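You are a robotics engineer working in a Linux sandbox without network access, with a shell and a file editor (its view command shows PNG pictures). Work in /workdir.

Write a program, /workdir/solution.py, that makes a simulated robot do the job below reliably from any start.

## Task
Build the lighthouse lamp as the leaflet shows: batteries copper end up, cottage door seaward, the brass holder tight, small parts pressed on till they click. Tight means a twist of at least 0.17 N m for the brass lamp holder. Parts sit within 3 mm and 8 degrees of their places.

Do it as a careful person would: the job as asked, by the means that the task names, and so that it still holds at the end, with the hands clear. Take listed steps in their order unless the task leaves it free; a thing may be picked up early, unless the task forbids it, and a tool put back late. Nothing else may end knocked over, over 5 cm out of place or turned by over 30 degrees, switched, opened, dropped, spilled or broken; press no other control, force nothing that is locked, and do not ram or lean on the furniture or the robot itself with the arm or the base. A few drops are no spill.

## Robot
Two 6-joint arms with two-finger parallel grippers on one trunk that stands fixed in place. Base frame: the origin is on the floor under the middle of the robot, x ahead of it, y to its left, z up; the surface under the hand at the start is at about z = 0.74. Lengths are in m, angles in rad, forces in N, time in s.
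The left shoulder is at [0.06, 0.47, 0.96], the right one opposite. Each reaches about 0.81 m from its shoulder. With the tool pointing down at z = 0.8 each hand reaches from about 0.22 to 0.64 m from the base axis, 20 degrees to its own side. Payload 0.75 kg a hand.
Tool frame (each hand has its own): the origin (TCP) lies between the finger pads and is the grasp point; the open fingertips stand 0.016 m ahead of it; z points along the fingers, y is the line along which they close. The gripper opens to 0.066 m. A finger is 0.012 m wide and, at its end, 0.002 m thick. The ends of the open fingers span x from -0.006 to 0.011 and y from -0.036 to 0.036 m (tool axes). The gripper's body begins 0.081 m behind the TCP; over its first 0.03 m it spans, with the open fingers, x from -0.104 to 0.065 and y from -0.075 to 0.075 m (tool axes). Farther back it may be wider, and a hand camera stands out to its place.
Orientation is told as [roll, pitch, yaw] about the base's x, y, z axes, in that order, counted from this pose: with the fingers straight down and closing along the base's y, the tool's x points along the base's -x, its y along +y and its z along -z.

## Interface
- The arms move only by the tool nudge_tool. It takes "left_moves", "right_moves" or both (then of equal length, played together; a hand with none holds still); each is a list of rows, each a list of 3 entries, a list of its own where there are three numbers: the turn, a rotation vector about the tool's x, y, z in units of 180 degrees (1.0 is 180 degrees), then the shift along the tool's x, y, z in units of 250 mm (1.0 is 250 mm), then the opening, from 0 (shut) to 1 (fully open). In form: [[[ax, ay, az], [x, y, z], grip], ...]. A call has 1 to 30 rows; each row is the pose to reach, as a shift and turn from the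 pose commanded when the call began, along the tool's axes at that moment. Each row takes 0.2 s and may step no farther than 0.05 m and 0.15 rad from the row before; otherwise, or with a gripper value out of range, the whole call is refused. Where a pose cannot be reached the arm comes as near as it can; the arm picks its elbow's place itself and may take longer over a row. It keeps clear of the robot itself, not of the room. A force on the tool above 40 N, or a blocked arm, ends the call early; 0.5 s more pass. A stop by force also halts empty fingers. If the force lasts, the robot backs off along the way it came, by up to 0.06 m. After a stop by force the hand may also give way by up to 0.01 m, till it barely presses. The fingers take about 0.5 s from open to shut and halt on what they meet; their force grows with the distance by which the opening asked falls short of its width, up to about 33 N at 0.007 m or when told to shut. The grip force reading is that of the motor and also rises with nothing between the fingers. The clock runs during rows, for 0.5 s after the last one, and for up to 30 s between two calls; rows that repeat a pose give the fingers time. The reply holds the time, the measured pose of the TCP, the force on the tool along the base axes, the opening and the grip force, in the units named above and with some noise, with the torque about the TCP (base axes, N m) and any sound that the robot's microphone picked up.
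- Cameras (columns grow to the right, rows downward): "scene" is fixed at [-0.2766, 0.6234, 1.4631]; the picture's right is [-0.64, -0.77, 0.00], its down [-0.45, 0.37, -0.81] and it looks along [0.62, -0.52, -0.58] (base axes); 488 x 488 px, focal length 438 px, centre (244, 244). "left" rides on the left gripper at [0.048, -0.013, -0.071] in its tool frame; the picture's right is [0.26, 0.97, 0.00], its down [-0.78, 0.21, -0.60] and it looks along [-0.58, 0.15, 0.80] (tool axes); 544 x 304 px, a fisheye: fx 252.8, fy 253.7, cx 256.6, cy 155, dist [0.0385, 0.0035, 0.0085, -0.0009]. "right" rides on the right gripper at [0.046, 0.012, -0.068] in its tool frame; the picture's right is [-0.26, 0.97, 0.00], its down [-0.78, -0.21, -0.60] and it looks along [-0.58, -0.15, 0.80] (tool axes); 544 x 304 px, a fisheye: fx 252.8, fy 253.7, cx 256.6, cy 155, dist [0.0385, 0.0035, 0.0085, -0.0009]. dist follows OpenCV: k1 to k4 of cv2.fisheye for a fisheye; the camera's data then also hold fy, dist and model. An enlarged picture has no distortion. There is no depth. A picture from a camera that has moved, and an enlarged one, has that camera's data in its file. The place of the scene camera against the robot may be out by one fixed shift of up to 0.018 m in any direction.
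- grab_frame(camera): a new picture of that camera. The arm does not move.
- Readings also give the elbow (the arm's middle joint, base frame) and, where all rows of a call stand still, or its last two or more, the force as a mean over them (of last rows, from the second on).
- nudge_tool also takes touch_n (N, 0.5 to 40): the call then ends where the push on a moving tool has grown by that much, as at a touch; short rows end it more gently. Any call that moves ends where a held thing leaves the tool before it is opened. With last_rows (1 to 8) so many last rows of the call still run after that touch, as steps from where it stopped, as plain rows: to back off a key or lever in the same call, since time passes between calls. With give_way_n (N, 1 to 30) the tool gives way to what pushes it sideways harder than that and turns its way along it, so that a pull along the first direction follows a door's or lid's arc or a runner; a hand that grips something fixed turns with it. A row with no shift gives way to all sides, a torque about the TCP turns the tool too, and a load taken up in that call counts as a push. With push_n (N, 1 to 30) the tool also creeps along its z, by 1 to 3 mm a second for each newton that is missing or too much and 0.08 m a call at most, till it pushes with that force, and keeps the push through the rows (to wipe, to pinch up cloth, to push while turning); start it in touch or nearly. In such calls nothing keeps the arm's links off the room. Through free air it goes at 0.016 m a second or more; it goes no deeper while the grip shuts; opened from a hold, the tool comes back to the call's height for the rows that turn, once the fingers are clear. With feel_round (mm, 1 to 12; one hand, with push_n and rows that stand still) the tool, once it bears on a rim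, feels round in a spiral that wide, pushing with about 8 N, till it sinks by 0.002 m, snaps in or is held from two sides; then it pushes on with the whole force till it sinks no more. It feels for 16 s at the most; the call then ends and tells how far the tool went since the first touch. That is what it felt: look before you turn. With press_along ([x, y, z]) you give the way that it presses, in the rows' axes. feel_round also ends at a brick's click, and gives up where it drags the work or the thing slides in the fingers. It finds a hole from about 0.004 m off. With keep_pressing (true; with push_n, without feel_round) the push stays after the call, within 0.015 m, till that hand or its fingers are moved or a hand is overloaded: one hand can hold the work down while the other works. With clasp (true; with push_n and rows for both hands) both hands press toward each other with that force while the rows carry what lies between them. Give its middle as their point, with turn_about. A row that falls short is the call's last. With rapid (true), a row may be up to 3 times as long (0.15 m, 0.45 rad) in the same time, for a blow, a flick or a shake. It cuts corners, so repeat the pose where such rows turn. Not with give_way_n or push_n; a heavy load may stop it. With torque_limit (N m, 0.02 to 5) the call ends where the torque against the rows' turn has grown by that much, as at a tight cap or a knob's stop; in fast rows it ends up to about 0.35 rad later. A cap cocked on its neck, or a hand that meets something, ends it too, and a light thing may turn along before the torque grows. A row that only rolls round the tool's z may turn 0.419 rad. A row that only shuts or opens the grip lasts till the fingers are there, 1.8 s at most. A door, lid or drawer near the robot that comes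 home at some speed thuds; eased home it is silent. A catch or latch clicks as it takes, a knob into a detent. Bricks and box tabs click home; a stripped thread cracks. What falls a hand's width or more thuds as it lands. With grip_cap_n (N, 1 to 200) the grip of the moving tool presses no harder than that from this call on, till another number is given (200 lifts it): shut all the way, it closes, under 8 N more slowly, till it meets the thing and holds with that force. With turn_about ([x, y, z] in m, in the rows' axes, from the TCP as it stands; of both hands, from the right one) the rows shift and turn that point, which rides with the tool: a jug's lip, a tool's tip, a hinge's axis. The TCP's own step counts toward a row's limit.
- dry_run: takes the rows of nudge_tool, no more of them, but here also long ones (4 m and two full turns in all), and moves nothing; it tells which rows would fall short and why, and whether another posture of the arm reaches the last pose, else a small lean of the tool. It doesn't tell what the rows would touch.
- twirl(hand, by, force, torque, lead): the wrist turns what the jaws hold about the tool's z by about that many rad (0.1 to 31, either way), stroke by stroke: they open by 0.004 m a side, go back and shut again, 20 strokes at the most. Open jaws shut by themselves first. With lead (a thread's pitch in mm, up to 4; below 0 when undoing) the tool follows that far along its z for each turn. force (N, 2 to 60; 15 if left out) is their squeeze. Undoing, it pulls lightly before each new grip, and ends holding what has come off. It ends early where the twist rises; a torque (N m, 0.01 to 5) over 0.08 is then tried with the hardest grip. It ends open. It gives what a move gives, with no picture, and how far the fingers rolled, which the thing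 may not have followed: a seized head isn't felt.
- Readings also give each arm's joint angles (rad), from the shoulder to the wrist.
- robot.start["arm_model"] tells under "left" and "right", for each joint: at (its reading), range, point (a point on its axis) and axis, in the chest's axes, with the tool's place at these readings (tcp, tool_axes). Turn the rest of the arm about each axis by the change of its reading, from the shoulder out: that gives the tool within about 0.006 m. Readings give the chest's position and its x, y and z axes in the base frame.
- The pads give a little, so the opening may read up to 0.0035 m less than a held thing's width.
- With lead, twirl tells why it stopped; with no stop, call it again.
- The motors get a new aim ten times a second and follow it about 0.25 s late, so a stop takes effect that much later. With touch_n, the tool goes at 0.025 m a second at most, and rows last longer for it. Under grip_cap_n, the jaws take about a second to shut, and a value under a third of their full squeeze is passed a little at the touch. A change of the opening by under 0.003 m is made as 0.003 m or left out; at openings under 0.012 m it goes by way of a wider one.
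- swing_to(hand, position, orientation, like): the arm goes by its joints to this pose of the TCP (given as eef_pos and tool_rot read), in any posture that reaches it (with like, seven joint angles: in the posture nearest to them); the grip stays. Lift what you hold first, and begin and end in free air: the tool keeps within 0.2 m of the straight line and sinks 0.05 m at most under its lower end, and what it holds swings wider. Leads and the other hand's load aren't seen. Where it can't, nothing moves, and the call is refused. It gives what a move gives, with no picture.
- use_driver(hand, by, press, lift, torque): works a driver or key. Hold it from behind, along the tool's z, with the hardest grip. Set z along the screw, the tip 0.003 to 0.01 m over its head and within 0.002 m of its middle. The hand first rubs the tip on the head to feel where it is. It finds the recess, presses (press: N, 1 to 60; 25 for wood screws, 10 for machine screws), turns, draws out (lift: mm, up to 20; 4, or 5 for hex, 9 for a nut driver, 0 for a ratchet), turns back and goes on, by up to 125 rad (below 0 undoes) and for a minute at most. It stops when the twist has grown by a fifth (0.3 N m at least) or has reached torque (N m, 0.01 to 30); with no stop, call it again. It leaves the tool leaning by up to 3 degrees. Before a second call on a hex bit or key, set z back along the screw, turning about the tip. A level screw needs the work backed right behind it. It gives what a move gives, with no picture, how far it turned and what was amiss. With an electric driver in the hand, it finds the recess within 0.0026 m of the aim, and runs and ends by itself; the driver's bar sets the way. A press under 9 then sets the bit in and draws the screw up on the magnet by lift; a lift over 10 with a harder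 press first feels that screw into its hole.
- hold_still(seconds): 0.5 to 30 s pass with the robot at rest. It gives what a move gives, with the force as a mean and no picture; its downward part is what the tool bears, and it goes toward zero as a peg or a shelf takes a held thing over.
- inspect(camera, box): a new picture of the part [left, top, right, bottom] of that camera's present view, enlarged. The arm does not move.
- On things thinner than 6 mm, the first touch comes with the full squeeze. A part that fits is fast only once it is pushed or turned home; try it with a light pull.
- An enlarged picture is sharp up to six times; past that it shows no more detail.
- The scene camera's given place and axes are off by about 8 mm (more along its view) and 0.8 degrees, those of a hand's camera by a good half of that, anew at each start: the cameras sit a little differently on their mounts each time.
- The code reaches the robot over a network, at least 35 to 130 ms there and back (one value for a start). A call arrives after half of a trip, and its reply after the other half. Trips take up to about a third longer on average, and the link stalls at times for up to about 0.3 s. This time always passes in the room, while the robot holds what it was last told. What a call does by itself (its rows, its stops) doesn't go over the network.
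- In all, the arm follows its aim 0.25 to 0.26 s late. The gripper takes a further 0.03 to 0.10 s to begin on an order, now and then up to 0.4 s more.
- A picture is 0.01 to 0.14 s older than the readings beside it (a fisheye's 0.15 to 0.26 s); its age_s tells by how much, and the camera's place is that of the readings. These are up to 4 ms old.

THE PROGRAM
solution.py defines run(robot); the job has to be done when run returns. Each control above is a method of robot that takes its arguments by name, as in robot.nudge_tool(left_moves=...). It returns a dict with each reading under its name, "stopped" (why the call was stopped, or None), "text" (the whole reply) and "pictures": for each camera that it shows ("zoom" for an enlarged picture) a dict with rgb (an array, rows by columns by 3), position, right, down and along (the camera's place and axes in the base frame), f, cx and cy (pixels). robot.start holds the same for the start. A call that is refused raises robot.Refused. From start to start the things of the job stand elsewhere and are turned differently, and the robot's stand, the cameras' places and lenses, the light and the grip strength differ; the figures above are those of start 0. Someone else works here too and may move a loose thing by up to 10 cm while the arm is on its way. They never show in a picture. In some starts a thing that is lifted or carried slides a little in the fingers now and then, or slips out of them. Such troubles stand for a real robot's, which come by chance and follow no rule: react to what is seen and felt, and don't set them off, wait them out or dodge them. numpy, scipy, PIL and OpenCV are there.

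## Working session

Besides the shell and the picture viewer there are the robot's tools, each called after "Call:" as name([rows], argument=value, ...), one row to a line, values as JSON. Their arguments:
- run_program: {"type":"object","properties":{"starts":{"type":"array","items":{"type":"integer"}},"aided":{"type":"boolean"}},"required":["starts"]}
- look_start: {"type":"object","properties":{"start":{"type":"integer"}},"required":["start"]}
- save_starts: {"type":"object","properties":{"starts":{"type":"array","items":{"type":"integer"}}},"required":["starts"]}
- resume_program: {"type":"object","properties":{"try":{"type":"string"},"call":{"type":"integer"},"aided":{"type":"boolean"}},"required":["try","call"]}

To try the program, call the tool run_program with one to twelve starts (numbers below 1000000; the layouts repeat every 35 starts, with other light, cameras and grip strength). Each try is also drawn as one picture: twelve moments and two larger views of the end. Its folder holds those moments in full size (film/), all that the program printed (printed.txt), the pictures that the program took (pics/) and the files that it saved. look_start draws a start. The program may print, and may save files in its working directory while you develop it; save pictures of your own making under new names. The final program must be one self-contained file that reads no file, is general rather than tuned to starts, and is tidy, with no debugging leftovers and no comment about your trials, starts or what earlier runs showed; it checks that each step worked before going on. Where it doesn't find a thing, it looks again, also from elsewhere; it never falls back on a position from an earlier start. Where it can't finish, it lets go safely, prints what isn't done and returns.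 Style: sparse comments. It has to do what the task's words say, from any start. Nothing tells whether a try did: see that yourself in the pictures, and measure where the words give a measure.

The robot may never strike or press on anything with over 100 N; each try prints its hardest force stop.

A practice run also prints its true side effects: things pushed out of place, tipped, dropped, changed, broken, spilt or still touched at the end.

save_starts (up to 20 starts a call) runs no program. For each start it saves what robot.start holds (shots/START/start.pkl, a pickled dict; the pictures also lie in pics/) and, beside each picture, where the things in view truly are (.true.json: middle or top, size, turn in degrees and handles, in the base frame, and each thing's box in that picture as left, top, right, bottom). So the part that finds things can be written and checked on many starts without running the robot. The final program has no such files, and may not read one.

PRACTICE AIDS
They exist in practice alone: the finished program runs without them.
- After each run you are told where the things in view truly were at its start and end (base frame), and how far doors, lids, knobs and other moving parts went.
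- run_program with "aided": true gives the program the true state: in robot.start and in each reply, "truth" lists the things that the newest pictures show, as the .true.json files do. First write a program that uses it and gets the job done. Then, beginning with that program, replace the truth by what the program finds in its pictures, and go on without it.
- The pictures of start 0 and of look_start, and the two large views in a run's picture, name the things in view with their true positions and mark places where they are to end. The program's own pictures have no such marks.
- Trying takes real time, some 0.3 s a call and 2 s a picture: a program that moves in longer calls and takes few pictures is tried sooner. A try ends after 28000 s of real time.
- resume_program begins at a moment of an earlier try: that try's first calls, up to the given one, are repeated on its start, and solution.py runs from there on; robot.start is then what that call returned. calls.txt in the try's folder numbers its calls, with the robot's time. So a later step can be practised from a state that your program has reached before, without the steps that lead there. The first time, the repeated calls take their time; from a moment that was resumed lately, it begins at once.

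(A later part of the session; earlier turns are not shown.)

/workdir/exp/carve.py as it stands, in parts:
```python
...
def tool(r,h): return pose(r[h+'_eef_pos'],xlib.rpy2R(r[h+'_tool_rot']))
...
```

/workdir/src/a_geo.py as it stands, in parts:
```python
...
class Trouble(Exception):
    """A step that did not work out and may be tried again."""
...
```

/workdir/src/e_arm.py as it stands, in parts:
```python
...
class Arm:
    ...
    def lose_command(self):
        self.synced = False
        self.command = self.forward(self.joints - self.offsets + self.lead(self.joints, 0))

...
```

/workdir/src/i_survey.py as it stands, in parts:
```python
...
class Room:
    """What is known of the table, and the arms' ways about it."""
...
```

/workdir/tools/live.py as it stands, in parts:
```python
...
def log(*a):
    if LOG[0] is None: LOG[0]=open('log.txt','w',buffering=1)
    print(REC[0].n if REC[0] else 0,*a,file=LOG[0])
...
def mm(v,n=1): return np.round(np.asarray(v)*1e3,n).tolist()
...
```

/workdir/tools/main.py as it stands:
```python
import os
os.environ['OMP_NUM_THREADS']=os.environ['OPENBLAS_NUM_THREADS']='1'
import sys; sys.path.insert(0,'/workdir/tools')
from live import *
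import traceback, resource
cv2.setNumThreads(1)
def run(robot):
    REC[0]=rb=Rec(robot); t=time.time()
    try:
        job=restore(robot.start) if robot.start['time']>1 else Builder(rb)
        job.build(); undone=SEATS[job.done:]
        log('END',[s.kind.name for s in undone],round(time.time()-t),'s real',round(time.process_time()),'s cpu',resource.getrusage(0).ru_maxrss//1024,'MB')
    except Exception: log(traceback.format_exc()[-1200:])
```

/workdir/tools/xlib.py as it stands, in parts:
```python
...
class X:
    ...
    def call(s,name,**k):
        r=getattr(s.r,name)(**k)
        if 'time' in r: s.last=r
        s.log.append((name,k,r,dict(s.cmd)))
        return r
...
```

View /workdir/v/g.png

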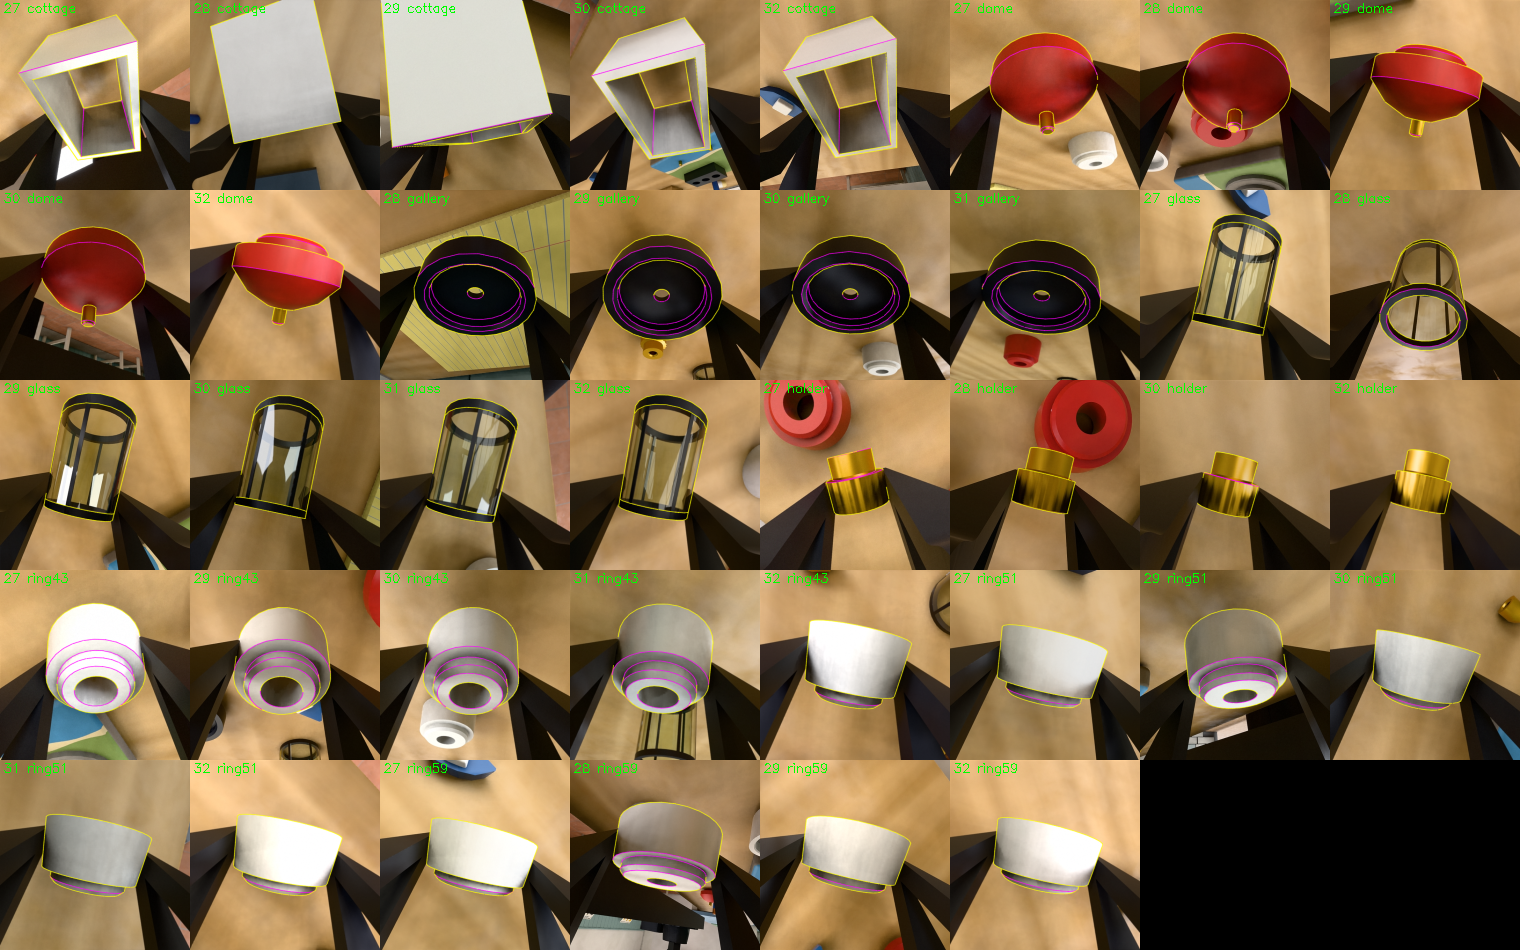

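```bash
cd /workdir && cat >> tools/hooks.py <<'E'
SLIP=float(open('/workdir/tools/slip.txt').read()); _rng=np.random.default_rng(); _move=Room.move
def _slipmove(s,arm,goal):
    if not(arm.held and arm.opening and _rng.random()<SLIP) or getattr(arm.held,'tossed',0): return _move(s,arm,goal)
    k=int(_rng.integers(2,8)); call=arm.call; o=arm.opening; arm.held.tossed=1
    def loose(name,**kw):
        key=arm.hand+'_moves'
        if name!='nudge_tool' or len(kw[key])<k+6: return call(name,**kw)
        kw[key]=[[a,b,g if i<k else min(1,g+.3)] for i,(a,b,g) in enumerate(kw[key][:k+3])]; call(name,**kw); del arm.call
        call(name,**{key:[[[0,0,0],[0,0,0],o/OPEN]]*3}); arm.lose_command(); log('TOSSED',arm.held.kind.name,'row',k,mm(arm.tool[:3,3],0)); raise Trouble('tossed')
    arm.call=loose
    try: _move(s,arm,goal)
    finally: arm.__dict__.pop('call',None)
if SLIP: Room.move=_slipmove
E
echo 0.3 > tools/slip.txt; cp tools/main.py solution.py; cat tools/digest.py
```

```text
"""digest.py RUN : the setbacks and the end of each try"""
import sys,glob,re,itertools
for d in sorted(glob.glob(f'/workdir/runs/{sys.argv[1]}*'),key=lambda d:int(d.split('start')[1])):
    try: L=open(d+'/log.txt').read().split('\n')
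    except Exception: print(d,'no log'); continue
    out=[]; last=''
    for l in L:
        n,_,t=l.partition(' '); t=t.strip()
        if t.startswith('FOUND') and not t.startswith('FOUND 19'): out.append(t[:8])
        if t.startswith('PRINT'): out.append(n+' '+t.replace('PRINT ','').replace('Setback: the ','').rstrip('.'))
        if t.startswith('REPLY') and 'snap' not in t: out.append(n+' '+t[6:90])
        if t.startswith('END'): out.append(re.sub(r"\[('[a-z 0-9]+').*\]",r'\1...',t))
        if 'Traceback' in l: out.append(' / '.join(L[-5:])[:400])
    g=[(k,list(v)) for k,v in itertools.groupby(out,lambda s:s.partition(' ')[2])]
    enters=[l.split()[2] for l in L if ' ENTER ' in l]
    print(d.split('/')[-1],'| plans',sum(' PLAN ' in l for l in L),'| re-enters',sum(e!='0' for e in enters),'|','; '.join(v[0]+(f' x{len(v)}' if len(v)>1 else '') for k,v in g)[:int(sys.argv[2]) if len(sys.argv)>2 else 700])
```

Call:
run_program(starts=[27,28,29,30,31,32,33])

```text
start 27: the program ran to its end; ended at 1301 s after 717 calls; force stops 0; side effects: none; picture: runs/044_start27/film.png
truly, at the start (base frame, m): tower ring middle [0.464, 0.2, 0.754], turned -151.0 degrees; tower ring middle [0.354, -0.363, 0.754], turned -102.0 degrees; tower ring middle [0.598, 0.054, 0.754], turned 35.0 degrees; tower ring middle [0.267, -0.004, 0.754], turned 46.0 degrees; tower ring middle [0.322, -0.091, 0.754], turned 66.0 degrees; night light battery middle [0.407, -0.297, 0.765], turned 75.0 degrees; night light battery middle [0.596, -0.293, 0.765], turned 37.0 degrees; night light battery middle [0.594, -0.201, 0.765], turned -115.0 degrees; lighthouse gallery middle [0.547, 0.36, 0.749], turned 49.0 degrees; lantern glass middle [0.286, 0.155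, 0.767], turned -130.0 degrees; lantern dome middle [0.363, 0.064, 0.759], turned 113.0 degrees; toy cottage middle [0.259, -0.396, 0.769], turned 81.0 degrees; cottage roof middle [0.462, -0.433, 0.758], turned -30.0 degrees; brass lamp holder middle [0.455, 0.015, 0.751], turned -152.0 degrees; night light bulb middle [0.546, -0.546, 0.748], turned 71.0 degrees; brass finial middle [0.304, -0.147, 0.747], turned 21.0 degrees
truly, at the end (base frame, m): tower ring middle [0.464, 0.2, 0.754], turned -151.0 degrees; tower ring middle [0.354, -0.363, 0.754], turned -102.0 degrees; tower ring middle [0.598, 0.054, 0.754], turned 35.0 degrees; tower ring middle [0.373, 0.161, 0.754], turned -44.0 degrees; tower ring middle [0.351, -0.478, 0.754], turned -69.0 degrees; night light battery middle [0.483, -0.197, 0.787], turned 83.0 degrees; night light battery middle [0.483, -0.219, 0.787], turned 62.0 degrees; night light battery middle [0.484, -0.175, 0.787], turned 121.0 degrees; lighthouse gallery middle [0.547, 0.36, 0.749], turned 49.0 degrees; lantern glass middle [0.286, 0.155, 0.767], turned -130.0 degrees; lantern dome middle [0.363, 0.064, 0.759], turned 113.0 degrees; toy cottage middle [0.259, -0.396, 0.769], turned 81.0 degrees; cottage roof middle [0.462, -0.433, 0.758], turned -30.0 degrees; brass lamp holder middle [0.408, 0.477, 0.751], turned 58.0 degrees; night light bulb middle [0.546, -0.546, 0.748], turned 71.0 degrees; brass finial middle [0.414, -0.489, 0.747], turned 81.0 degrees

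start 28: the program ran to its end; ended at 1650 s after 883 calls; force stops 0; side effects: none; picture: runs/044_start28/film.png
truly, at the start (base frame, m): tower ring middle [0.357, 0.404, 0.754], turned -176.0 degrees; tower ring middle [0.446, 0.319, 0.754], turned -152.0 degrees; tower ring middle [0.311, 0.638, 0.754], turned -15.0 degrees; tower ring middle [0.567, 0.364, 0.754], turned 145.0 degrees; tower ring middle [0.251, 0.321, 0.754], turned -36.0 degrees; night light battery middle [0.504, 0.236, 0.765], turned -17.0 degrees; night light battery middle [0.504, -0.281, 0.765], turned -58.0 degrees; night light battery middle [0.28, -0.059, 0.765], turned -155.0 degrees; lighthouse gallery middle [0.557, 0.512, 0.749], turned 94.0 degrees; lantern glass middle [0.327, 0.502, 0.767], turned -77.0 degrees; lantern dome middle [0.477, 0.606, 0.759], turned -24.0 degrees; toy cottage middle [0.353, -0.123, 0.769], turned 3.0 degrees; cottage roof middle [0.359, -0.231, 0.758], turned -151.0 degrees; brass lamp holder middle [0.217, 0.138, 0.751], turned 142.0 degrees; night light bulb middle [0.509, 0.112, 0.748], turned 27.0 degrees; brass finial middle [0.22, 0.219, 0.747], turned -31.0 degrees
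truly, at the end (base frame, m): tower ring middle [0.357, 0.404, 0.754], turned -176.0 degrees; tower ring middle [0.446, 0.319, 0.754], turned -152.0 degrees; tower ring middle [0.311, 0.638, 0.754], turned -15.0 degrees; tower ring middle [0.567, 0.364, 0.754], turned 145.0 degrees; tower ring middle [0.251, 0.321, 0.754], turned -36.0 degrees; night light battery middle [0.433, 0.127, 0.787], turned 164.0 degrees; night light battery middle [0.433, 0.082, 0.787], turned 98.0 degrees; night light battery middle [0.433, 0.105, 0.787], turned 141.0 degrees; lighthouse gallery middle [0.557, 0.512, 0.749], turned 94.0 degrees; lantern glass middle [0.327, 0.502, 0.767], turned -77.0 degrees; lantern dome middle [0.477, 0.606, 0.759], turned -24.0 degrees; toy cottage middle [0.462, 0.005, 0.777], turned -34.0 degrees; cottage roof middle [0.359, -0.231, 0.758], turned -151.0 degrees; brass lamp holder middle [0.217, 0.138, 0.751], turned 142.0 degrees; night light bulb middle [0.427, 0.486, 0.748], turned 88.0 degrees; brass finial middle [0.481, 0.414, 0.747], turned 140.0 degrees

start 29: the program ran to its end; ended at 1381 s after 759 calls; force stops 0; side effects: none; picture: runs/044_start29/film.png
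truly, at the start (base frame, m): tower ring middle [0.231, 0.277, 0.754], turned 116.0 degrees; tower ring middle [0.549, 0.048, 0.754], turned 110.0 degrees; tower ring middle [0.487, 0.155, 0.754], turned -7.0 degrees; tower ring middle [0.559, 0.472, 0.754], turned 96.0 degrees; tower ring middle [0.63, 0.299, 0.754], turned 70.0 degrees; night light battery middle [0.489, -0.44, 0.765], turned -5.0 degrees; night light battery middle [0.437, -0.162, 0.765], turned -152.0 degrees; night light battery middle [0.538, -0.113, 0.765], turned 50.0 degrees; lighthouse gallery middle [0.492, 0.241, 0.749], turned 18.0 degrees; lantern glass middle [0.285, 0.362, 0.767], turned 5.0 degrees; lantern dome middle [0.514, 0.363, 0.759], turned 80.0 degrees; toy cottage middle [0.62, -0.326, 0.769], turned 2.0 degrees; cottage roof middle [0.396, -0.415, 0.758], turned 118.0 degrees; brass lamp holder middle [0.386, 0.369, 0.751], turned 66.0 degrees; night light bulb middle [0.199, -0.186, 0.748], turned -115.0 degrees; brass finial middle [0.339, -0.177, 0.747], turned 65.0 degrees
truly, at the end (base frame, m): tower ring middle [0.231, 0.277, 0.754], turned 116.0 degrees; tower ring middle [0.549, 0.048, 0.754], turned 110.0 degrees; tower ring middle [0.487, 0.155, 0.754], turned -7.0 degrees; tower ring middle [0.559, 0.472, 0.754], turned 96.0 degrees; tower ring middle [0.63, 0.299, 0.754], turned 70.0 degrees; night light battery middle [0.432, -0.046, 0.787], turned -50.0 degrees; night light battery middle [0.432, -0.024, 0.787], turned 61.0 degrees; lighthouse gallery middle [0.492, 0.241, 0.749], turned 18.0 degrees; lantern glass middle [0.285, 0.362, 0.767], turned 5.0 degrees; lantern dome middle [0.514, 0.363, 0.759], turned 80.0 degrees; toy cottage middle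 [0.433, -0.046, 0.791], turned -91.0 degrees; cottage roof middle [0.432, -0.046, 0.832], turned 89.0 degrees; brass lamp holder middle [0.386, 0.369, 0.751], turned 66.0 degrees; night light bulb middle [0.199, -0.186, 0.748], turned -115.0 degrees; toy buoy middle [0.363, 0.013, 0.777], turned -43.0 degrees; chimney pot middle [0.406, -0.448, 0.75], turned -128.0 degrees

start 30: the program ran to its end; ended at 1173 s after 668 calls; force stops 0; side effects: none; picture: runs/044_start30/film.png
truly, at the start (base frame, m): tower ring middle [0.524, 0.173, 0.754], turned -121.0 degrees; tower ring middle [0.594, 0.063, 0.754], turned 55.0 degrees; tower ring middle [0.408, 0.385, 0.754], turned -87.0 degrees; tower ring middle [0.612, 0.152, 0.754], turned -55.0 degrees; tower ring middle [0.543, 0.253, 0.754], turned -89.0 degrees; night light battery middle [0.501, -0.509, 0.765], turned 36.0 degrees; night light battery middle [0.49, -0.349, 0.765], turned -103.0 degrees; night light battery middle [0.573, -0.122, 0.765], turned -36.0 degrees; lighthouse gallery middle [0.667, 0.241, 0.749], turned -73.0 degrees; lantern glass middle [0.552, 0.328, 0.767], turned -154.0 degrees; lantern dome middle [0.325, 0.183, 0.759], turned 171.0 degrees; toy cottage middle [0.717, -0.371, 0.769], turned -92.0 degrees; cottage roof middle [0.444, -0.441, 0.758], turned 174.0 degrees; brass lamp holder middle [0.385, 0.246, 0.751], turned 7.0 degrees; night light bulb middle [0.614, -0.127, 0.748], turned 57.0 degrees; brass finial middle [0.387, 0.133, 0.747], turned -21.0 degrees
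truly, at the end (base frame, m): tower ring middle [0.524, 0.173, 0.754], turned -121.0 degrees; tower ring middle [0.336, 0.32, 0.754], turned -95.0 degrees; tower ring middle [0.408, 0.385, 0.754], turned -87.0 degrees; tower ring middle [0.431, 0.485, 0.754], turned -145.0 degrees; tower ring middle [0.543, 0.253, 0.754], turned -89.0 degrees; night light battery middle [0.483, -0.119, 0.787], turned -160.0 degrees; night light battery middle [0.483, -0.097, 0.787], turned 42.0 degrees; night light battery middle [0.483, -0.075, 0.787], turned -11.0 degrees; lighthouse gallery middle [0.667, 0.241, 0.749], turned -73.0 degrees; lantern glass middle [0.552, 0.328, 0.767], turned -154.0 degrees; lantern dome middle [0.325, 0.183, 0.759], turned 171.0 degrees; toy cottage middle [0.717, -0.371, 0.769], turned -92.0 degrees; cottage roof middle [0.444, -0.441, 0.758], turned 174.0 degrees; brass lamp holder middle [0.385, 0.246, 0.751], turned 7.0 degrees; brass finial middle [0.455, 0.3, 0.747], turned 25.0 degrees; toy buoy middle [0.574, -0.033, 0.748], turned 105.0 degrees

start 31: the program ran to its end; ended at 2303 s after 1287 calls; force stops 0; side effects: none; picture: runs/044_start31/film.png
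truly, at the start (base frame, m): tower ring middle [0.611, 0.44, 0.754], turned 122.0 degrees; tower ring middle [0.712, 0.271, 0.754], turned -104.0 degrees; tower ring middle [0.531, 0.222, 0.754], turned 72.0 degrees; tower ring middle [0.431, 0.202, 0.754], turned 156.0 degrees; tower ring middle [0.346, 0.339, 0.754], turned -117.0 degrees; night light battery middle [0.529, -0.283, 0.765], turned 112.0 degrees; night light battery middle [0.529, -0.37, 0.765], turned 90.0 degrees; night light battery middle [0.456, -0.403, 0.765], turned -90.0 degrees; lighthouse gallery middle [0.342, 0.159, 0.749], turned -31.0 degrees; lantern glass middle [0.44, 0.382, 0.767], turned -160.0 degrees; lantern dome middle [0.561, 0.321, 0.759], turned 33.0 degrees; toy cottage middle [0.637, 0.089, 0.769], turned 151.0 degrees; cottage roof middle [0.325, -0.151, 0.758], turned 95.0 degrees; brass lamp holder middle [0.353, 0.083, 0.751], turned -132.0 degrees; night light bulb middle [0.366, -0.315, 0.748], turned 76.0 degrees; brass finial middle [0.361, 0.031, 0.747], turned 15.0 degrees
truly, at the end (base frame, m): tower ring middle [0.526, 0.054, 0.782], turned 85.0 degrees; tower ring middle [0.526, 0.054, 0.804], turned 160.0 degrees; tower ring middle [0.526, 0.054, 0.826], turned 32.0 degrees; tower ring middle [0.449, 0.125, 0.759], turned -64.0 degrees; tower ring middle [0.346, 0.339, 0.754], turned -117.0 degrees; lighthouse gallery middle [0.342, 0.159, 0.749], turned -31.0 degrees; lantern glass middle [0.445, 0.368, 0.767], turned 178.0 degrees; lantern dome middle [0.561, 0.321, 0.759], turned 33.0 degrees; toy cottage middle [0.531, -0.049, 0.791], turned -91.0 degrees; cottage roof middle [0.53, -0.049, 0.832], turned -91.0 degrees; brass lamp holder middle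 [0.353, 0.083, 0.751], turned -132.0 degrees; night light bulb middle [0.366, -0.315, 0.748], turned 76.0 degrees; brass finial middle [0.361, 0.032, 0.747], turned 105.0 degrees; toy buoy middle [0.462, 0.011, 0.777], turned -29.0 degrees; chimney pot middle [0.53, -0.049, 0.853], turned 173.0 degrees; toy boat middle [0.465, -0.051, 0.773], turned -91.0 degrees

start 32: the program ran to its end; ended at 1996 s after 1165 calls; force stops 0; side effects: none; picture: runs/044_start32/film.png
truly, at the start (base frame, m): tower ring middle [0.397, 0.274, 0.754], turned 135.0 degrees; tower ring middle [0.306, 0.335, 0.754], turned -89.0 degrees; tower ring middle [0.307, 0.07, 0.754], turned -158.0 degrees; tower ring middle [0.619, 0.025, 0.754], turned 122.0 degrees; tower ring middle [0.592, 0.257, 0.754], turned -71.0 degrees; night light battery middle [0.344, -0.15, 0.765], turned 66.0 degrees; night light battery middle [0.577, -0.145, 0.765], turned 174.0 degrees; night light battery middle [0.629, -0.367, 0.765], turned -1.0 degrees; lighthouse gallery middle [0.616, 0.405, 0.749], turned 165.0 degrees; lantern glass middle [0.478, 0.439, 0.767], turned -96.0 degrees; lantern dome middle [0.275, 0.469, 0.759], turned 56.0 degrees; toy cottage middle [0.296, -0.263, 0.769], turned -141.0 degrees; cottage roof middle [0.429, -0.401, 0.758], turned -178.0 degrees; brass lamp holder middle [0.576, 0.482, 0.751], turned -146.0 degrees; night light bulb middle [0.424, -0.174, 0.748], turned -136.0 degrees; brass finial middle [0.345, 0.201, 0.747], turned 131.0 degrees
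truly, at the end (base frame, m): tower ring middle [0.481, 0.055, 0.782], turned -47.0 degrees; tower ring middle [0.481, 0.054, 0.804], turned -87.0 degrees; tower ring middle [0.482, 0.054, 0.826], turned -54.0 degrees; tower ring middle [0.482, 0.054, 0.848], turned 167.0 degrees; tower ring middle [0.482, 0.055, 0.87], turned -46.0 degrees; night light battery middle [0.486, -0.047, 0.787], turned -23.0 degrees; night light battery middle [0.486, -0.069, 0.787], turned 16.0 degrees; lighthouse gallery middle [0.481, 0.055, 0.887], turned 74.0 degrees; lantern glass middle [0.481, 0.055, 0.917], turned -2.0 degrees; lantern dome middle [0.48, 0.056, 0.956], turned -128.0 degrees; toy cottage middle [0.486, -0.047, 0.791], turned -90.0 degrees; cottage roof middle [0.485, -0.048, 0.832], turned 89.0 degrees; brass lamp holder middle [0.481, 0.055, 0.901], turned -112.0 degrees; night light bulb middle [0.481, 0.055, 0.919], turned -151.0 degrees; brass finial middle [0.48, 0.056, 0.977], turned -175.0 degrees; toy buoy middle [0.417, 0.012, 0.777], turned -101.0 degrees

start 33: the program ran to its end; ended at 1159 s after 665 calls; force stops 0; side effects: none; picture: runs/044_start33/film.png
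truly, at the start (base frame, m): tower ring middle [0.399, 0.351, 0.754], turned 145.0 degrees; tower ring middle [0.436, 0.205, 0.754], turned 89.0 degrees; tower ring middle [0.518, 0.398, 0.754], turned -163.0 degrees; tower ring middle [0.612, 0.257, 0.754], turned 53.0 degrees; tower ring middle [0.307, -0.029, 0.754], turned -131.0 degrees; night light battery middle [0.526, -0.391, 0.765], turned -92.0 degrees; night light battery middle [0.318, -0.097, 0.765], turned -157.0 degrees; night light battery middle [0.455, -0.119, 0.765], turned 173.0 degrees; lighthouse gallery middle [0.3, 0.339, 0.749], turned -64.0 degrees; lantern glass middle [0.535, 0.215, 0.767], turned 90.0 degrees; lantern dome middle [0.441, 0.501, 0.759], turned 174.0 degrees; toy cottage middle [0.69, -0.26, 0.769], turned -156.0 degrees; cottage roof middle [0.394, -0.385, 0.758], turned 78.0 degrees; brass lamp holder middle [0.609, 0.008, 0.751], turned -167.0 degrees; night light bulb middle [0.555, -0.045, 0.748], turned 19.0 degrees; brass finial middle [0.458, -0.241, 0.747], turned -153.0 degrees
truly, at the end (base frame, m): tower ring middle [0.415, 0.267, 0.754], turned 147.0 degrees; tower ring middle [0.357, 0.447, 0.754], turned 121.0 degrees; tower ring middle [0.518, 0.398, 0.754], turned -163.0 degrees; tower ring middle [0.612, 0.257, 0.754], turned 53.0 degrees; tower ring middle [0.491, -0.432, 0.754], turned -41.0 degrees; night light battery middle [0.482, -0.019, 0.787], turned -160.0 degrees; night light battery middle [0.482, 0.002, 0.787], turned 99.0 degrees; night light battery middle [0.483, 0.025, 0.787], turned 94.0 degrees; lighthouse gallery middle [0.3, 0.339, 0.749], turned -64.0 degrees; lantern glass middle [0.355, 0.551, 0.767], turned -105.0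 degrees; lantern dome middle [0.441, 0.501, 0.759], turned 174.0 degrees; toy cottage middle [0.69, -0.26, 0.769], turned -156.0 degrees; cottage roof middle [0.394, -0.385, 0.758], turned 78.0 degrees; brass lamp holder middle [0.438, -0.502, 0.751], turned -121.0 degrees; night light bulb middle [0.31, -0.308, 0.748], turned -52.0 degrees; brass finial middle [0.458, -0.241, 0.747], turned -153.0 degrees
```

```bash
cd /workdir && cat tools/slip.txt && ls runs | tail -12 && python3 tools/digest.py 044 1500
```

```text
0.3
043_start28
043_start29
043_start30
043_start31
043_start32
044_start27
044_start28
044_start29
044_start30
044_start31
044_start32
044_start33
044_start27 | plans 22 | re-enters 0 | 112 Setback: tossed x2; 302 buoy cannot be brought to its place x2; 388 buoy has moved; 392 buoy cannot be brought to its place; 470 buoy has moved; 474 buoy cannot be brought to its place; 552 buoy has moved; 556 buoy cannot be brought to its place; 634 buoy has moved; 638 buoy cannot be brought to its place; 716 buoy has moved; END 'buoy'... 1565 s real 240 s cpu 590 MB
044_start28 | plans 12 | re-enters 0 | 229 buoy has moved; 316 Setback: tossed; 394 cottage is not where it was x8; 877 cottage is not to be found x3; END 'cottage'... 1994 s real 333 s cpu 563 MB
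044_start29 | plans 28 | re-enters 0 | 108 boat was missed; 264 buoy has moved; 326 finial is not where it was; 343 boat cannot be brought to its place x2; 448 Setback: tossed; 478 bulb has moved; 544 Setback: tossed; 562 chimney cannot be set down as it is held x11; END 'chimney'... 1688 s real 214 s cpu 379 MB
044_start30 | plans 19 | re-enters 0 | 252 buoy cannot be brought to its place x2; 335 buoy has moved; 339 buoy cannot be brought to its place; 417 buoy has moved; 421 buoy cannot be brought to its place; 499 buoy has moved; 503 buoy cannot be brought to its place; 581 buoy has moved; 585 buoy cannot be brought to its place; 663 buoy has moved; 667 buoy cannot be brought to its place; END 'buoy'... 1498 s real 230 s cpu 386 MB
044_start31 | plans 29 | re-enters 0 | 120 cottage is not where it was x2; 186 Setback: tossed x2; 276 buoy has moved; 377 Setback: tossed; 455 cottage is not where it was; 559 Setback: tossed; 635 cottage is not where it was x3; 869 cottage has moved; 889 cottage's ends cannot be told apart; 1013 ring 59 is not where it was; 1055 Setback: tossed x4; 1174 ring 47 is not where it was x2; 1262 ring 47 is not to be found x7; END 'ring 47'... 2743 s real 399 s cpu 568 MB
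044_start32 | plans 33 | re-enters 0 | 202 Setback: tossed; 281 buoy has moved; 364 cottage is not where it was; 475 Setback: tossed x5; 807 nudge_tool None heard: thud; 808 Setback: tossed x2; END [] 3438 s real 224 s cpu 381 MB
044_start33 | plans 18 | re-enters 0 | 249 buoy cannot be brought to its place x2; 332 buoy has moved; 336 buoy cannot be brought to its place; 414 buoy has moved; 418 buoy cannot be brought to its place; 496 buoy has moved; 500 buoy cannot be brought to its place; 578 buoy has moved; 582 buoy cannot be brought to its place; 660 buoy has moved; 664 buoy cannot be brought to its place; END 'buoy'... 1500 s real 239 s cpu 535 MB
```

```bash
cd /workdir && wc -l src/*.py tools/*.py && cat src/k_job.py
```

```text
   108 src/a_geo.py
    99 src/b_mesh.py
   178 src/c_parts.py
   179 src/d_view.py
   219 src/e_arm.py
   105 src/f_see.py
   103 src/g_room.py
   160 src/h_plan.py
   207 src/i_survey.py
   238 src/j_hands.py
   363 src/k_job.py
    16 tools/build.py
    24 tools/cam.py
    15 tools/clicks.py
    98 tools/dev.py
    16 tools/digest.py
    37 tools/drop.py
    15 tools/drops.py
    69 tools/hooks.py
    65 tools/live.py
    13 tools/main.py
    12 tools/mont.py
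    30 tools/off.py
    11 tools/raw.py
    15 tools/show.py
     8 tools/sub.py
    76 tools/xlib.py
  2479 total
# ---------------------------------------------------------------- the job

TIGHT = 0.17


def slanted(tool, foot, way, slant, along, up):
    """The tool's pose when the part in it leans toward a level direction about its foot, and is shifted that way and up."""
    return pose(foot + way * along + UP * up, rot(np.cross(UP, way) * slant)) @ shifted(tool, -foot)


def levelled(T, nominal):
    """The nominal pose with the place and the turn about the vertical that T has."""
    return pose([*T[:2, 3], nominal[2, 3]], rot_z(yaw_of(T)))


class Builder(Hands):
    done, unsure = 0, False

    def clicked(self):
        return [sound for sound in self.sounds if sound in ("snap", "click", "pop")][-1:] in (["snap"], ["click"])

    def carrier(self, seat):
        return next((other for other in self.built if other.kind.name == seat.on), None)

    def goal(self, seat):
        under = self.carrier(seat)
        return self.built[under].T @ inv(under.T) @ seat.T if under else self.base @ seat.T

    def shift_base(self, T):
        change = levelled(T, self.base) @ inv(self.base)
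        self.base = change @ self.base
        for thing in self.built.values():
            thing.T = change @ thing.T

    def track_base(self, view, spread, reaches, rough=None):
        """Fits the base with all that is built on it to a picture."""
        lamp = Mesh.joined([(BASE, np.eye(4))] + [(thing.mesh, inv(self.base) @ thing.T) for thing in self.built.values()])
        view.blockers = view.blockers[:1] + [(thing.mesh, thing.T) for thing in [view.arm.held, *self.loose] if thing]
        fit = Fit(view, lamp, self.base if rough is None else rough, [spread, spread, 0.0004, 0.002, 0.002, 2 * spread], reaches)
        if fit.score > 0.6 and fit.count > 50:
            self.shift_base(fit.T)
        return fit

    def check_base(self):
        """Looks at the lamp with a free camera, and finds it anew if it has been moved."""
        for seat, thing in self.built.items():
            thing.T = levelled(self.base @ seat.T, thing.T)
        for distance in (0.25, 0.32):
            middle = self.base[:3, 3] + UP * 0.03
            view = self.viewer(middle, distance).look(middle, 0.2)
            if self.track_base(view, 0.004, (12, 6, 3, 3)).score > 0.6:
                return
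            view.weigh_colours()
            evidence, T = spot_base(view)
            if evidence > 200 and self.track_base(view, 0.02, (24, 16, 10, 6, 3, 3), T).score > 0.6:
                return
        raise Trouble("the base is not to be seen")

    def locate(self, view, seat):
        """Measures how a part stands in its seat."""
        thing, goal = self.built[seat], self.goal(seat)
        fit = Fit(view, thing.mesh, thing.T, [0.002] * 3 + [0.02] * 3, (24, 12, 6, 3))
        T = alike(thing.kind, fit.T, goal)
        off = gap(T, goal)
        play = 1.5 if seat.crown else 1.0
        if fit.score < 0.55 or norm(off[:2]) > 0.007 or off[2] > 0.0026 * play or norm(off[3:]) > 0.09 * play:
            raise Trouble(f"the {seat.kind.name} is not seen in its place")
        thing.T = shifted(levelled(T, goal), UP * off[2] * (seat is HOLDER))

    def check_last(self):
        """Looks at the part last put in from two sides, and counts it as loose again if it is not in its seat."""
        seat, thing = list(self.built.items())[-1]
        if thing.fast or seat.crown and self.clicked():
            return
        for faces in ((), np.array([(0, 1, 0), (0, -1, 0)])):
            view = self.look_at(self.viewer(thing.middle, 0.17, faces), thing)
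            with contextlib.suppress(Trouble):
                return self.locate(view, seat)
        self.loose.append(self.built.pop(seat))
        self.done, thing.T = len(self.built), Fit(view, thing.mesh, thing.T, [0.005] * 3 + [0.1] * 3, (40, 24, 12, 6, 3)).T

    def fetch(self, seat):
        """Gets a part for this seat into a hand that can bring it there."""
        self.seek(seat.kind)
        goal = self.goal(seat)
        thing = min((thing for thing in self.loose if thing.kind is seat.kind), key=lambda thing: norm(thing.middle - goal[:3, 3]))
        for _ in range(8):
            if seat.kind.name in MARKS and not thing.ends_known and len(lays_of(thing)) == 1:
                self.tell_ends(thing)
            leg = plan(self.arms, self.heights(thing), thing, goal, lambda: self.free_spots(seat.kind))
            if leg is None:
                self.make_way(thing, goal)
                continue
            arm, tool, halt = leg
            self.pick(arm, thing, tool)
            if halt is None:
                return arm
            self.set_down(arm, self.bring(arm, halt.T, (0.08, -0.08, 0.17, -0.17))[0], halt.settled.T)
            self.confirm(self.look_at(arm, thing, 2.5), thing)
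        raise Trouble(f"the {seat.kind.name} does not come into a good grip")

    def make_way(self, thing, goal):
        """Hauls a part that no proper grip brings to its goal, or else what is nearest to the part or the goal."""
        def distance(other):
            return min(norm((other.middle - point)[:2]) for point in (thing.middle, goal[:3, 3]))

        if not any(self.haul(other) for other in sorted(self.loose, key=distance) if other.hauls < 2 and distance(other) < 0.2):
            self.refute(thing, "cannot be brought to its place")

    def clear_ahead(self):
        """Moves out the parts that the growing lamp would put out of reach."""
        for k, seat in enumerate(SEATS):
            lamp = [(other.kind.mesh, self.base @ other.T) for other in SEATS[:k] if other not in self.built]
            for thing in [thing for thing in self.loose if thing.kind is seat.kind and thing.hauls < 2]:
                if lamp and norm(thing.middle - self.base[:3, 3]) < 0.3:
                    now, later = (pick_up(self.arms, Heights(self.ground, self.solids(thing) + more), thing).costs.min() for more in ([], lamp))
                    if later > min(now + 1.5, 20):
                        self.haul(thing)

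    def take_aim(self, arm, seat, tool):
        """Measures the held part and what is to carry it in one picture; gives the tool's pose for the seat."""
        view = self.check_hold(arm)
        self.track_base(view, 0.001, (12, 6, 3, 3))
        under = self.carrier(seat)
        if under:
            thing = self.built[under]
            view.blockers += [(other.mesh, other.T) for other in self.built.values() if other is not thing]
            fit = Fit(view, thing.mesh, thing.T, [0.0007, 0.0007, 0.0004, 0.003, 0.003, 0.01], (8, 4, 3))
            if fit.score > 0.55 and fit.count > 40:
                thing.T = levelled(fit.T, thing.T)
        return self.tool_for(arm, self.goal(seat), tool)

    def slides(self, arm, seat, tool):
        """The level directions in which a slanted part may be slid into its fit, the roomiest first."""
        goal, size = self.goal(seat), seat.kind.size
        ways = rot_z(np.arange(8) * math.pi / 4)[:, 0]
        if seat.kind.turns:
            ways = np.array([goal[:3, :3] @ unit([i / size[0], j / size[1], 0]) for i in (1, -1) for j in (1, -1)])
        tools = np.array([slanted(tool, goal[:3, 3], way, seat.slant, -0.003, seat.entry) for way in ways])
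        top = seat.kind.mesh.V[seat.kind.mesh.V[:, 2] > 0.6 * size[2]]
        costs = stance_costs(arm, self.heights(), tools, seat.kind.width, 0.01, False)
        costs += 0.01 / np.maximum(self.heights().clearance(tools, apply(arm.hold, top)), 0.001)
        return ways[np.argsort(costs)[:np.isfinite(costs).sum()]]

    def enter(self, arm, seat, tool, attempt):
        """One try at starting the part into its fit. A slanted part dips its low edge in and is slid up against it."""
        foot = self.goal(seat)[:3, 3]
        ways = self.slides(arm, seat, tool)[:4] if seat.slant else []
        if len(ways):
            way, dip = ways[attempt % len(ways)], abs(seat.slant) * seat.kind.size[0]
            for _ in range(3):
                hover = slanted(tool, foot, way, seat.slant, -0.0025, seat.entry + dip + 0.002)
                arm.line(hover, 0.004)
                if norm((arm.tool - hover)[:2, 3]) < 0.0012:
                    break
            steps = ((1, -2.5, 1.5), (1, -2.5, 0), (1, -2, -0.5), (1, -1, -0.7), (1, 0, -0.9), (1, 1, -1.1), (1, 2, -1.3), (1, 2.5, -1.6),
                     (1, 2.5, -2), (0.9, 1.5, -2.5), (0.6, 1, -3), (0.3, 0.5, -3.5), (0, 0, -4))
            path = [slanted(tool, foot, way, seat.slant * part, along * MM, seat.entry + up * MM) for part, along, up in steps]
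            arm.follow(arm.inverse(np.array(path)), force=1.5)
        else:
            aim = shifted(tool, rot_z(2.4 * attempt)[0] * 0.0005 * math.sqrt(attempt))
            for up in (0.003, 0.0025, 0.002, 0.0015):
                arm.line(shifted(aim, UP * (seat.entry + up)), 0.004)
                if norm((arm.tool - aim)[:2, 3]) < 0.0008:
                    break
            arm.sink(shifted(aim, UP * (seat.entry - 0.004)), 0.0013)
        return arm.tool[2, 3] - tool[2, 3] < seat.entry - (0.001 if seat.crown else 0.0022)

    def push_home(self, arm, seat, tool):
        """Lowers a part that is in its fit and presses it; tells whether it is down."""
        def height():
            return arm.tool[2, 3] - tool[2, 3]

        if seat.slant:
            tool = pose([*arm.tool[:2, 3], tool[2, 3]], tool[:3, :3])
        stalls = 0
        while height() > 0.0045 and stalls < 3:
            before = height()
            if stalls:
                arm.sink(shifted(tool, UP * (before - 0.005)), 0.0006 + 0.0006 * stalls)
            else:
                arm.line(shifted(tool, UP * (before - 0.005)), 0.002, force=1.5)
            stalls += before - height() < 0.002
        for force in range(4, 25 if seat.crown else 13, 4):
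            arm.press(shifted(tool, UP * height()), force)
            if self.clicked() or height() < (0.001 if force > 4 and not seat.crown else -0.002) or force > 8 and height() > 0.003:
                break
        arm.press(arm.tool, 1)
        self.check_hold(arm)
        return self.clicked() or arm.held.T[2, 3] - self.goal(seat)[2, 3] < (0.003 if seat.crown else 0.0022)

    def insert(self, arm, seat):
        tool, rise = self.bring(arm, self.goal(seat))
        fit = self.track_base(arm.look(self.base[:3, 3], 1.0), 0.004, (16, 8, 4, 3))
        if fit.score < 0.5 and fit.count > 25:
            raise Trouble("the base is not where it was")
        tool = self.tool_for(arm, self.goal(seat), tool)
        if rise > seat.entry + 0.03:
            arm.line(shifted(tool, UP * (rise - 0.006)), 0.006)
        for attempt in range(8):
            arm.line(shifted(tool, UP * (seat.entry + 0.012)), 0.012)
            tool = self.take_aim(arm, seat, tool)
            if self.enter(arm, seat, tool, attempt) and self.push_home(arm, seat, tool):
                return self.leave(arm, seat, rise)
        arm.held.ends_known = False
        raise Trouble(f"the {seat.kind.name} does not go in")

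    def leave(self, arm, seat, rise):
        tool = arm.tool
        self.built[seat] = self.let_go(arm)
        view = self.look_at(arm, self.built[seat])
        arm.line(shifted(tool, UP * rise), 0.015)
        self.locate(view, seat)

    def stance_over(self, thing, point, opening):
        """The arm and tool pose with the fingertips at a point of a part, as upright as can be and with their edges level."""
        turns = np.radians(np.arange(0, 360, 15))
        leans = np.array([rot_about(0, side) @ rot_y(ahead) for side in np.radians(np.arange(-50, 51, 5)) for ahead in (-0.2, -0.1, 0, 0.1, 0.2)])
        tools = pose(point, rot_z(turns)[:, None] @ leans @ DOWN_TOOL).reshape(-1, 4, 4) @ pose([-0.004, 0, -0.0161])
        costs = np.array([stance_costs(arm, self.heights(thing), tools, opening, 0.025, False) for arm in self.arms]) + 20 * tools[:, 2, 0] ** 2
        if not np.isfinite(costs.min()):
            raise Trouble(f"the top of the {thing.kind.name} is out of reach")
        k, best = np.unravel_index(costs.argmin(), costs.shape)
        return self.arms[k], tools[best]

    def press_top(self, seat):
        """Presses a part that stands on its peg home with the fingertips."""
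        thing, (opening, height) = self.built[seat], np.array(seat.crown) * MM
        arm, tool = self.stance_over(thing, apply(thing.T, UP * height), opening)
        arm.opening, was = 0.03, thing.middle
        self.travel(arm, arm.inverse(shifted(tool, UP * 0.025)))
        self.locate(self.look_at(arm, thing), seat)
        tool = shifted(tool, (thing.middle - was) * (1, 1, 0) + UP * 0.002)
        arm.fingers(opening)
        arm.line(shifted(tool, UP * 0.009), 0.006)
        arm.settle(shifted(tool, UP * 0.008))
        arm.line(shifted(tool, -UP * 0.001), 0.0015, force=1.5)
        for force in (8, 14, 19, 24, 28, 31):
            off = arm.tool[:3, 3] - tool[:3, 3]
            if self.clicked() or norm(off[:2]) > 0.005 or not arm.press(shifted(tool, UP * off[2]), force, 0.0001 * force * (force > 8)):
                break
        arm.sync()
        arm.press(arm.tool, 1)
        arm.line(shifted(tool, UP * 0.025), 0.008, learn=False)
        if not self.clicked():
            raise Trouble(f"the {seat.kind.name} has not clicked")

    def stroke_on(self, thing):
        """The arm, its first tool pose and the angle of the best stroke for turning a part clockwise."""
        holds = holds_of(thing.kind)[2::3]
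        tools = spins_of(thing.kind, thing.T) @ inv(holds)[:, None]
        costs = np.array([stance_costs(arm, self.heights(thing), tools, slack(thing.kind), 0.025, False) for arm in self.arms])
        steps = np.arange(3, 19)
        means = np.array([np.mean([np.roll(costs, k, 2) for k in range(count + 1)], 0) + 16 / count for count in steps])
        if not np.isfinite(means.min()):
            raise Trouble(f"the {thing.kind.name} cannot be turned")
        count, k, hold, first = np.unravel_index(means.argmin(), means.shape)
        return self.arms[k], tools[hold, first], math.radians(10 * steps[count])

    def twist(self, arm, thing, tool, reach):
        """Turns the gripped part in short steps till it is tight; gives the highest twist met.
        The twist is the lesser of what the motors read and what the wrist's lag tells."""
        gripped, foot = arm.tool, thing.T[:3, 3]
        first, hold = pose(gripped[:3, 3] - foot, tool[:3, :3]), inv(gripped) @ thing.T
        anchor = levelled(self.goal(HOLDER), thing.T)[:3, 3]
        turned, calm, strained, peak, narrowest = 0.0, 1.0, 0.0, 0.0, arm.width
        while turned < reach - 0.01 and peak < TIGHT + 0.08 and strained < 0.4 and arm.width > thing.kind.width - 0.004:
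            step = min(0.3 if calm >= 1 else 0.09, reach - turned)
            axis = anchor + ((arm.tool @ hold)[:3, 3] - anchor) * (0.5, 0.5, 0.9)
            path = pose(axis, rot_z(-turned - np.linspace(0, step, 4)[1:])) @ first
            arm.follow(arm.inverse(path), force=2)
            twist = min(arm.reply[arm.hand + "_wrist_torque"][2], gap(arm.tool, path[-1])[5] * STIFFNESS[5] / first[2, 2] ** 2)
            turned, peak, narrowest = turned + step, max(peak, twist), min(narrowest, arm.width)
            calm = 0.0 if twist > 0.09 or arm.width > narrowest + 0.0005 else calm + step
            strained += min(step, 0.09) * (twist > TIGHT)
        return peak, turned

    def tighten(self):
        """Screws the holder down stroke by stroke, taking a new grip in between."""
        thing = self.built[HOLDER]
        arm, tool, reach = self.stroke_on(thing)
        hold, arm.opening, stalls = inv(thing.T) @ tool, slack(thing.kind), 0
        self.travel(arm, arm.inverse(shifted(tool, UP * 0.025)))
        self.locate(self.look_at(arm, thing), HOLDER)
        arm.line(thing.T @ hold, 0.006)
        for _ in range(math.ceil(7 * 2 * math.pi / reach)):
            self.locate(self.look_at(arm, thing), HOLDER)
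            arm.settle(thing.T @ hold)
            arm.fingers(0)
            thing.fast = True
            peak, turned = self.twist(arm, thing, thing.T @ hold, reach)
            arm.fingers(slack(thing.kind))
            stalls += peak > 0.12
            if peak > TIGHT + 0.04 or stalls > 5:
                break
            arm.follow(arm.inverse(thing.T @ spin(-np.linspace(turned, 0, math.ceil(turned / 0.13) + 2)[1:]) @ hold), learn=False)
        arm.line(shifted(arm.tool, UP * 0.025), 0.008)
        if peak <= TIGHT + 0.04:
            raise Trouble("the holder is not tight")
        self.unsure = True

    def advance(self):
        """Does the next step of the leaflet."""
        seat = SEATS[self.done]
        if seat not in self.built:
            self.insert(self.fetch(seat), seat)
        if seat.crown and not self.clicked():
            self.press_top(seat)
        if seat is HOLDER:
            self.tighten()
        self.built[seat].fast |= bool(seat.crown)
        self.sounds.clear()
        self.done += 1

    def recover(self):
        """Empties the hands, and sees how the lamp stands. A part that has clicked in or slipped out over its seat is left there."""
        for arm, seat in itertools.product(self.arms, SEATS[self.done:][:1]):
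            arm.sync()
            if arm.held and arm.held.kind is seat.kind and norm((arm.tool @ arm.hold - self.goal(seat))[:2, 3]) < 0.02:
                if arm.empty or self.clicked():
                    self.built[seat] = self.let_go(arm)
                    self.built[seat].T = self.goal(seat)
        self.free_hands()
        if self.base is not None:
            self.check_base()
        if self.built:
            self.check_last()

    def persist(self, tries, step):
        """Does a step, and again with emptied hands if it goes wrong; tells whether it was done."""
        for _ in range(tries):
            try:
                if self.unsure:
                    self.recover()
                self.unsure = False
                step()
                return True
            except Trouble as trouble:
                print(f"Setback: {trouble}.")
                self.unsure = True
        return False

    def withdraw(self):
        self.free_hands()
        for arm in self.arms:
            self.park(arm)

    def build(self):
        if self.base is not None or self.persist(3, self.survey):
            for _ in range(len(SEATS) + 6):
                self.persist(3, self.clear_ahead)
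                if not self.persist(12, self.advance) or self.done == len(SEATS):
                    break
        for _ in range(4):
            with contextlib.suppress(Trouble):
                return self.withdraw()


def run(robot):
    builder = Builder(robot)
    builder.build()
    undone = ", ".join(seat.kind.name for seat in SEATS[builder.done:])
    print(f"Not done: {undone}." if undone else "The lamp is built.")
```

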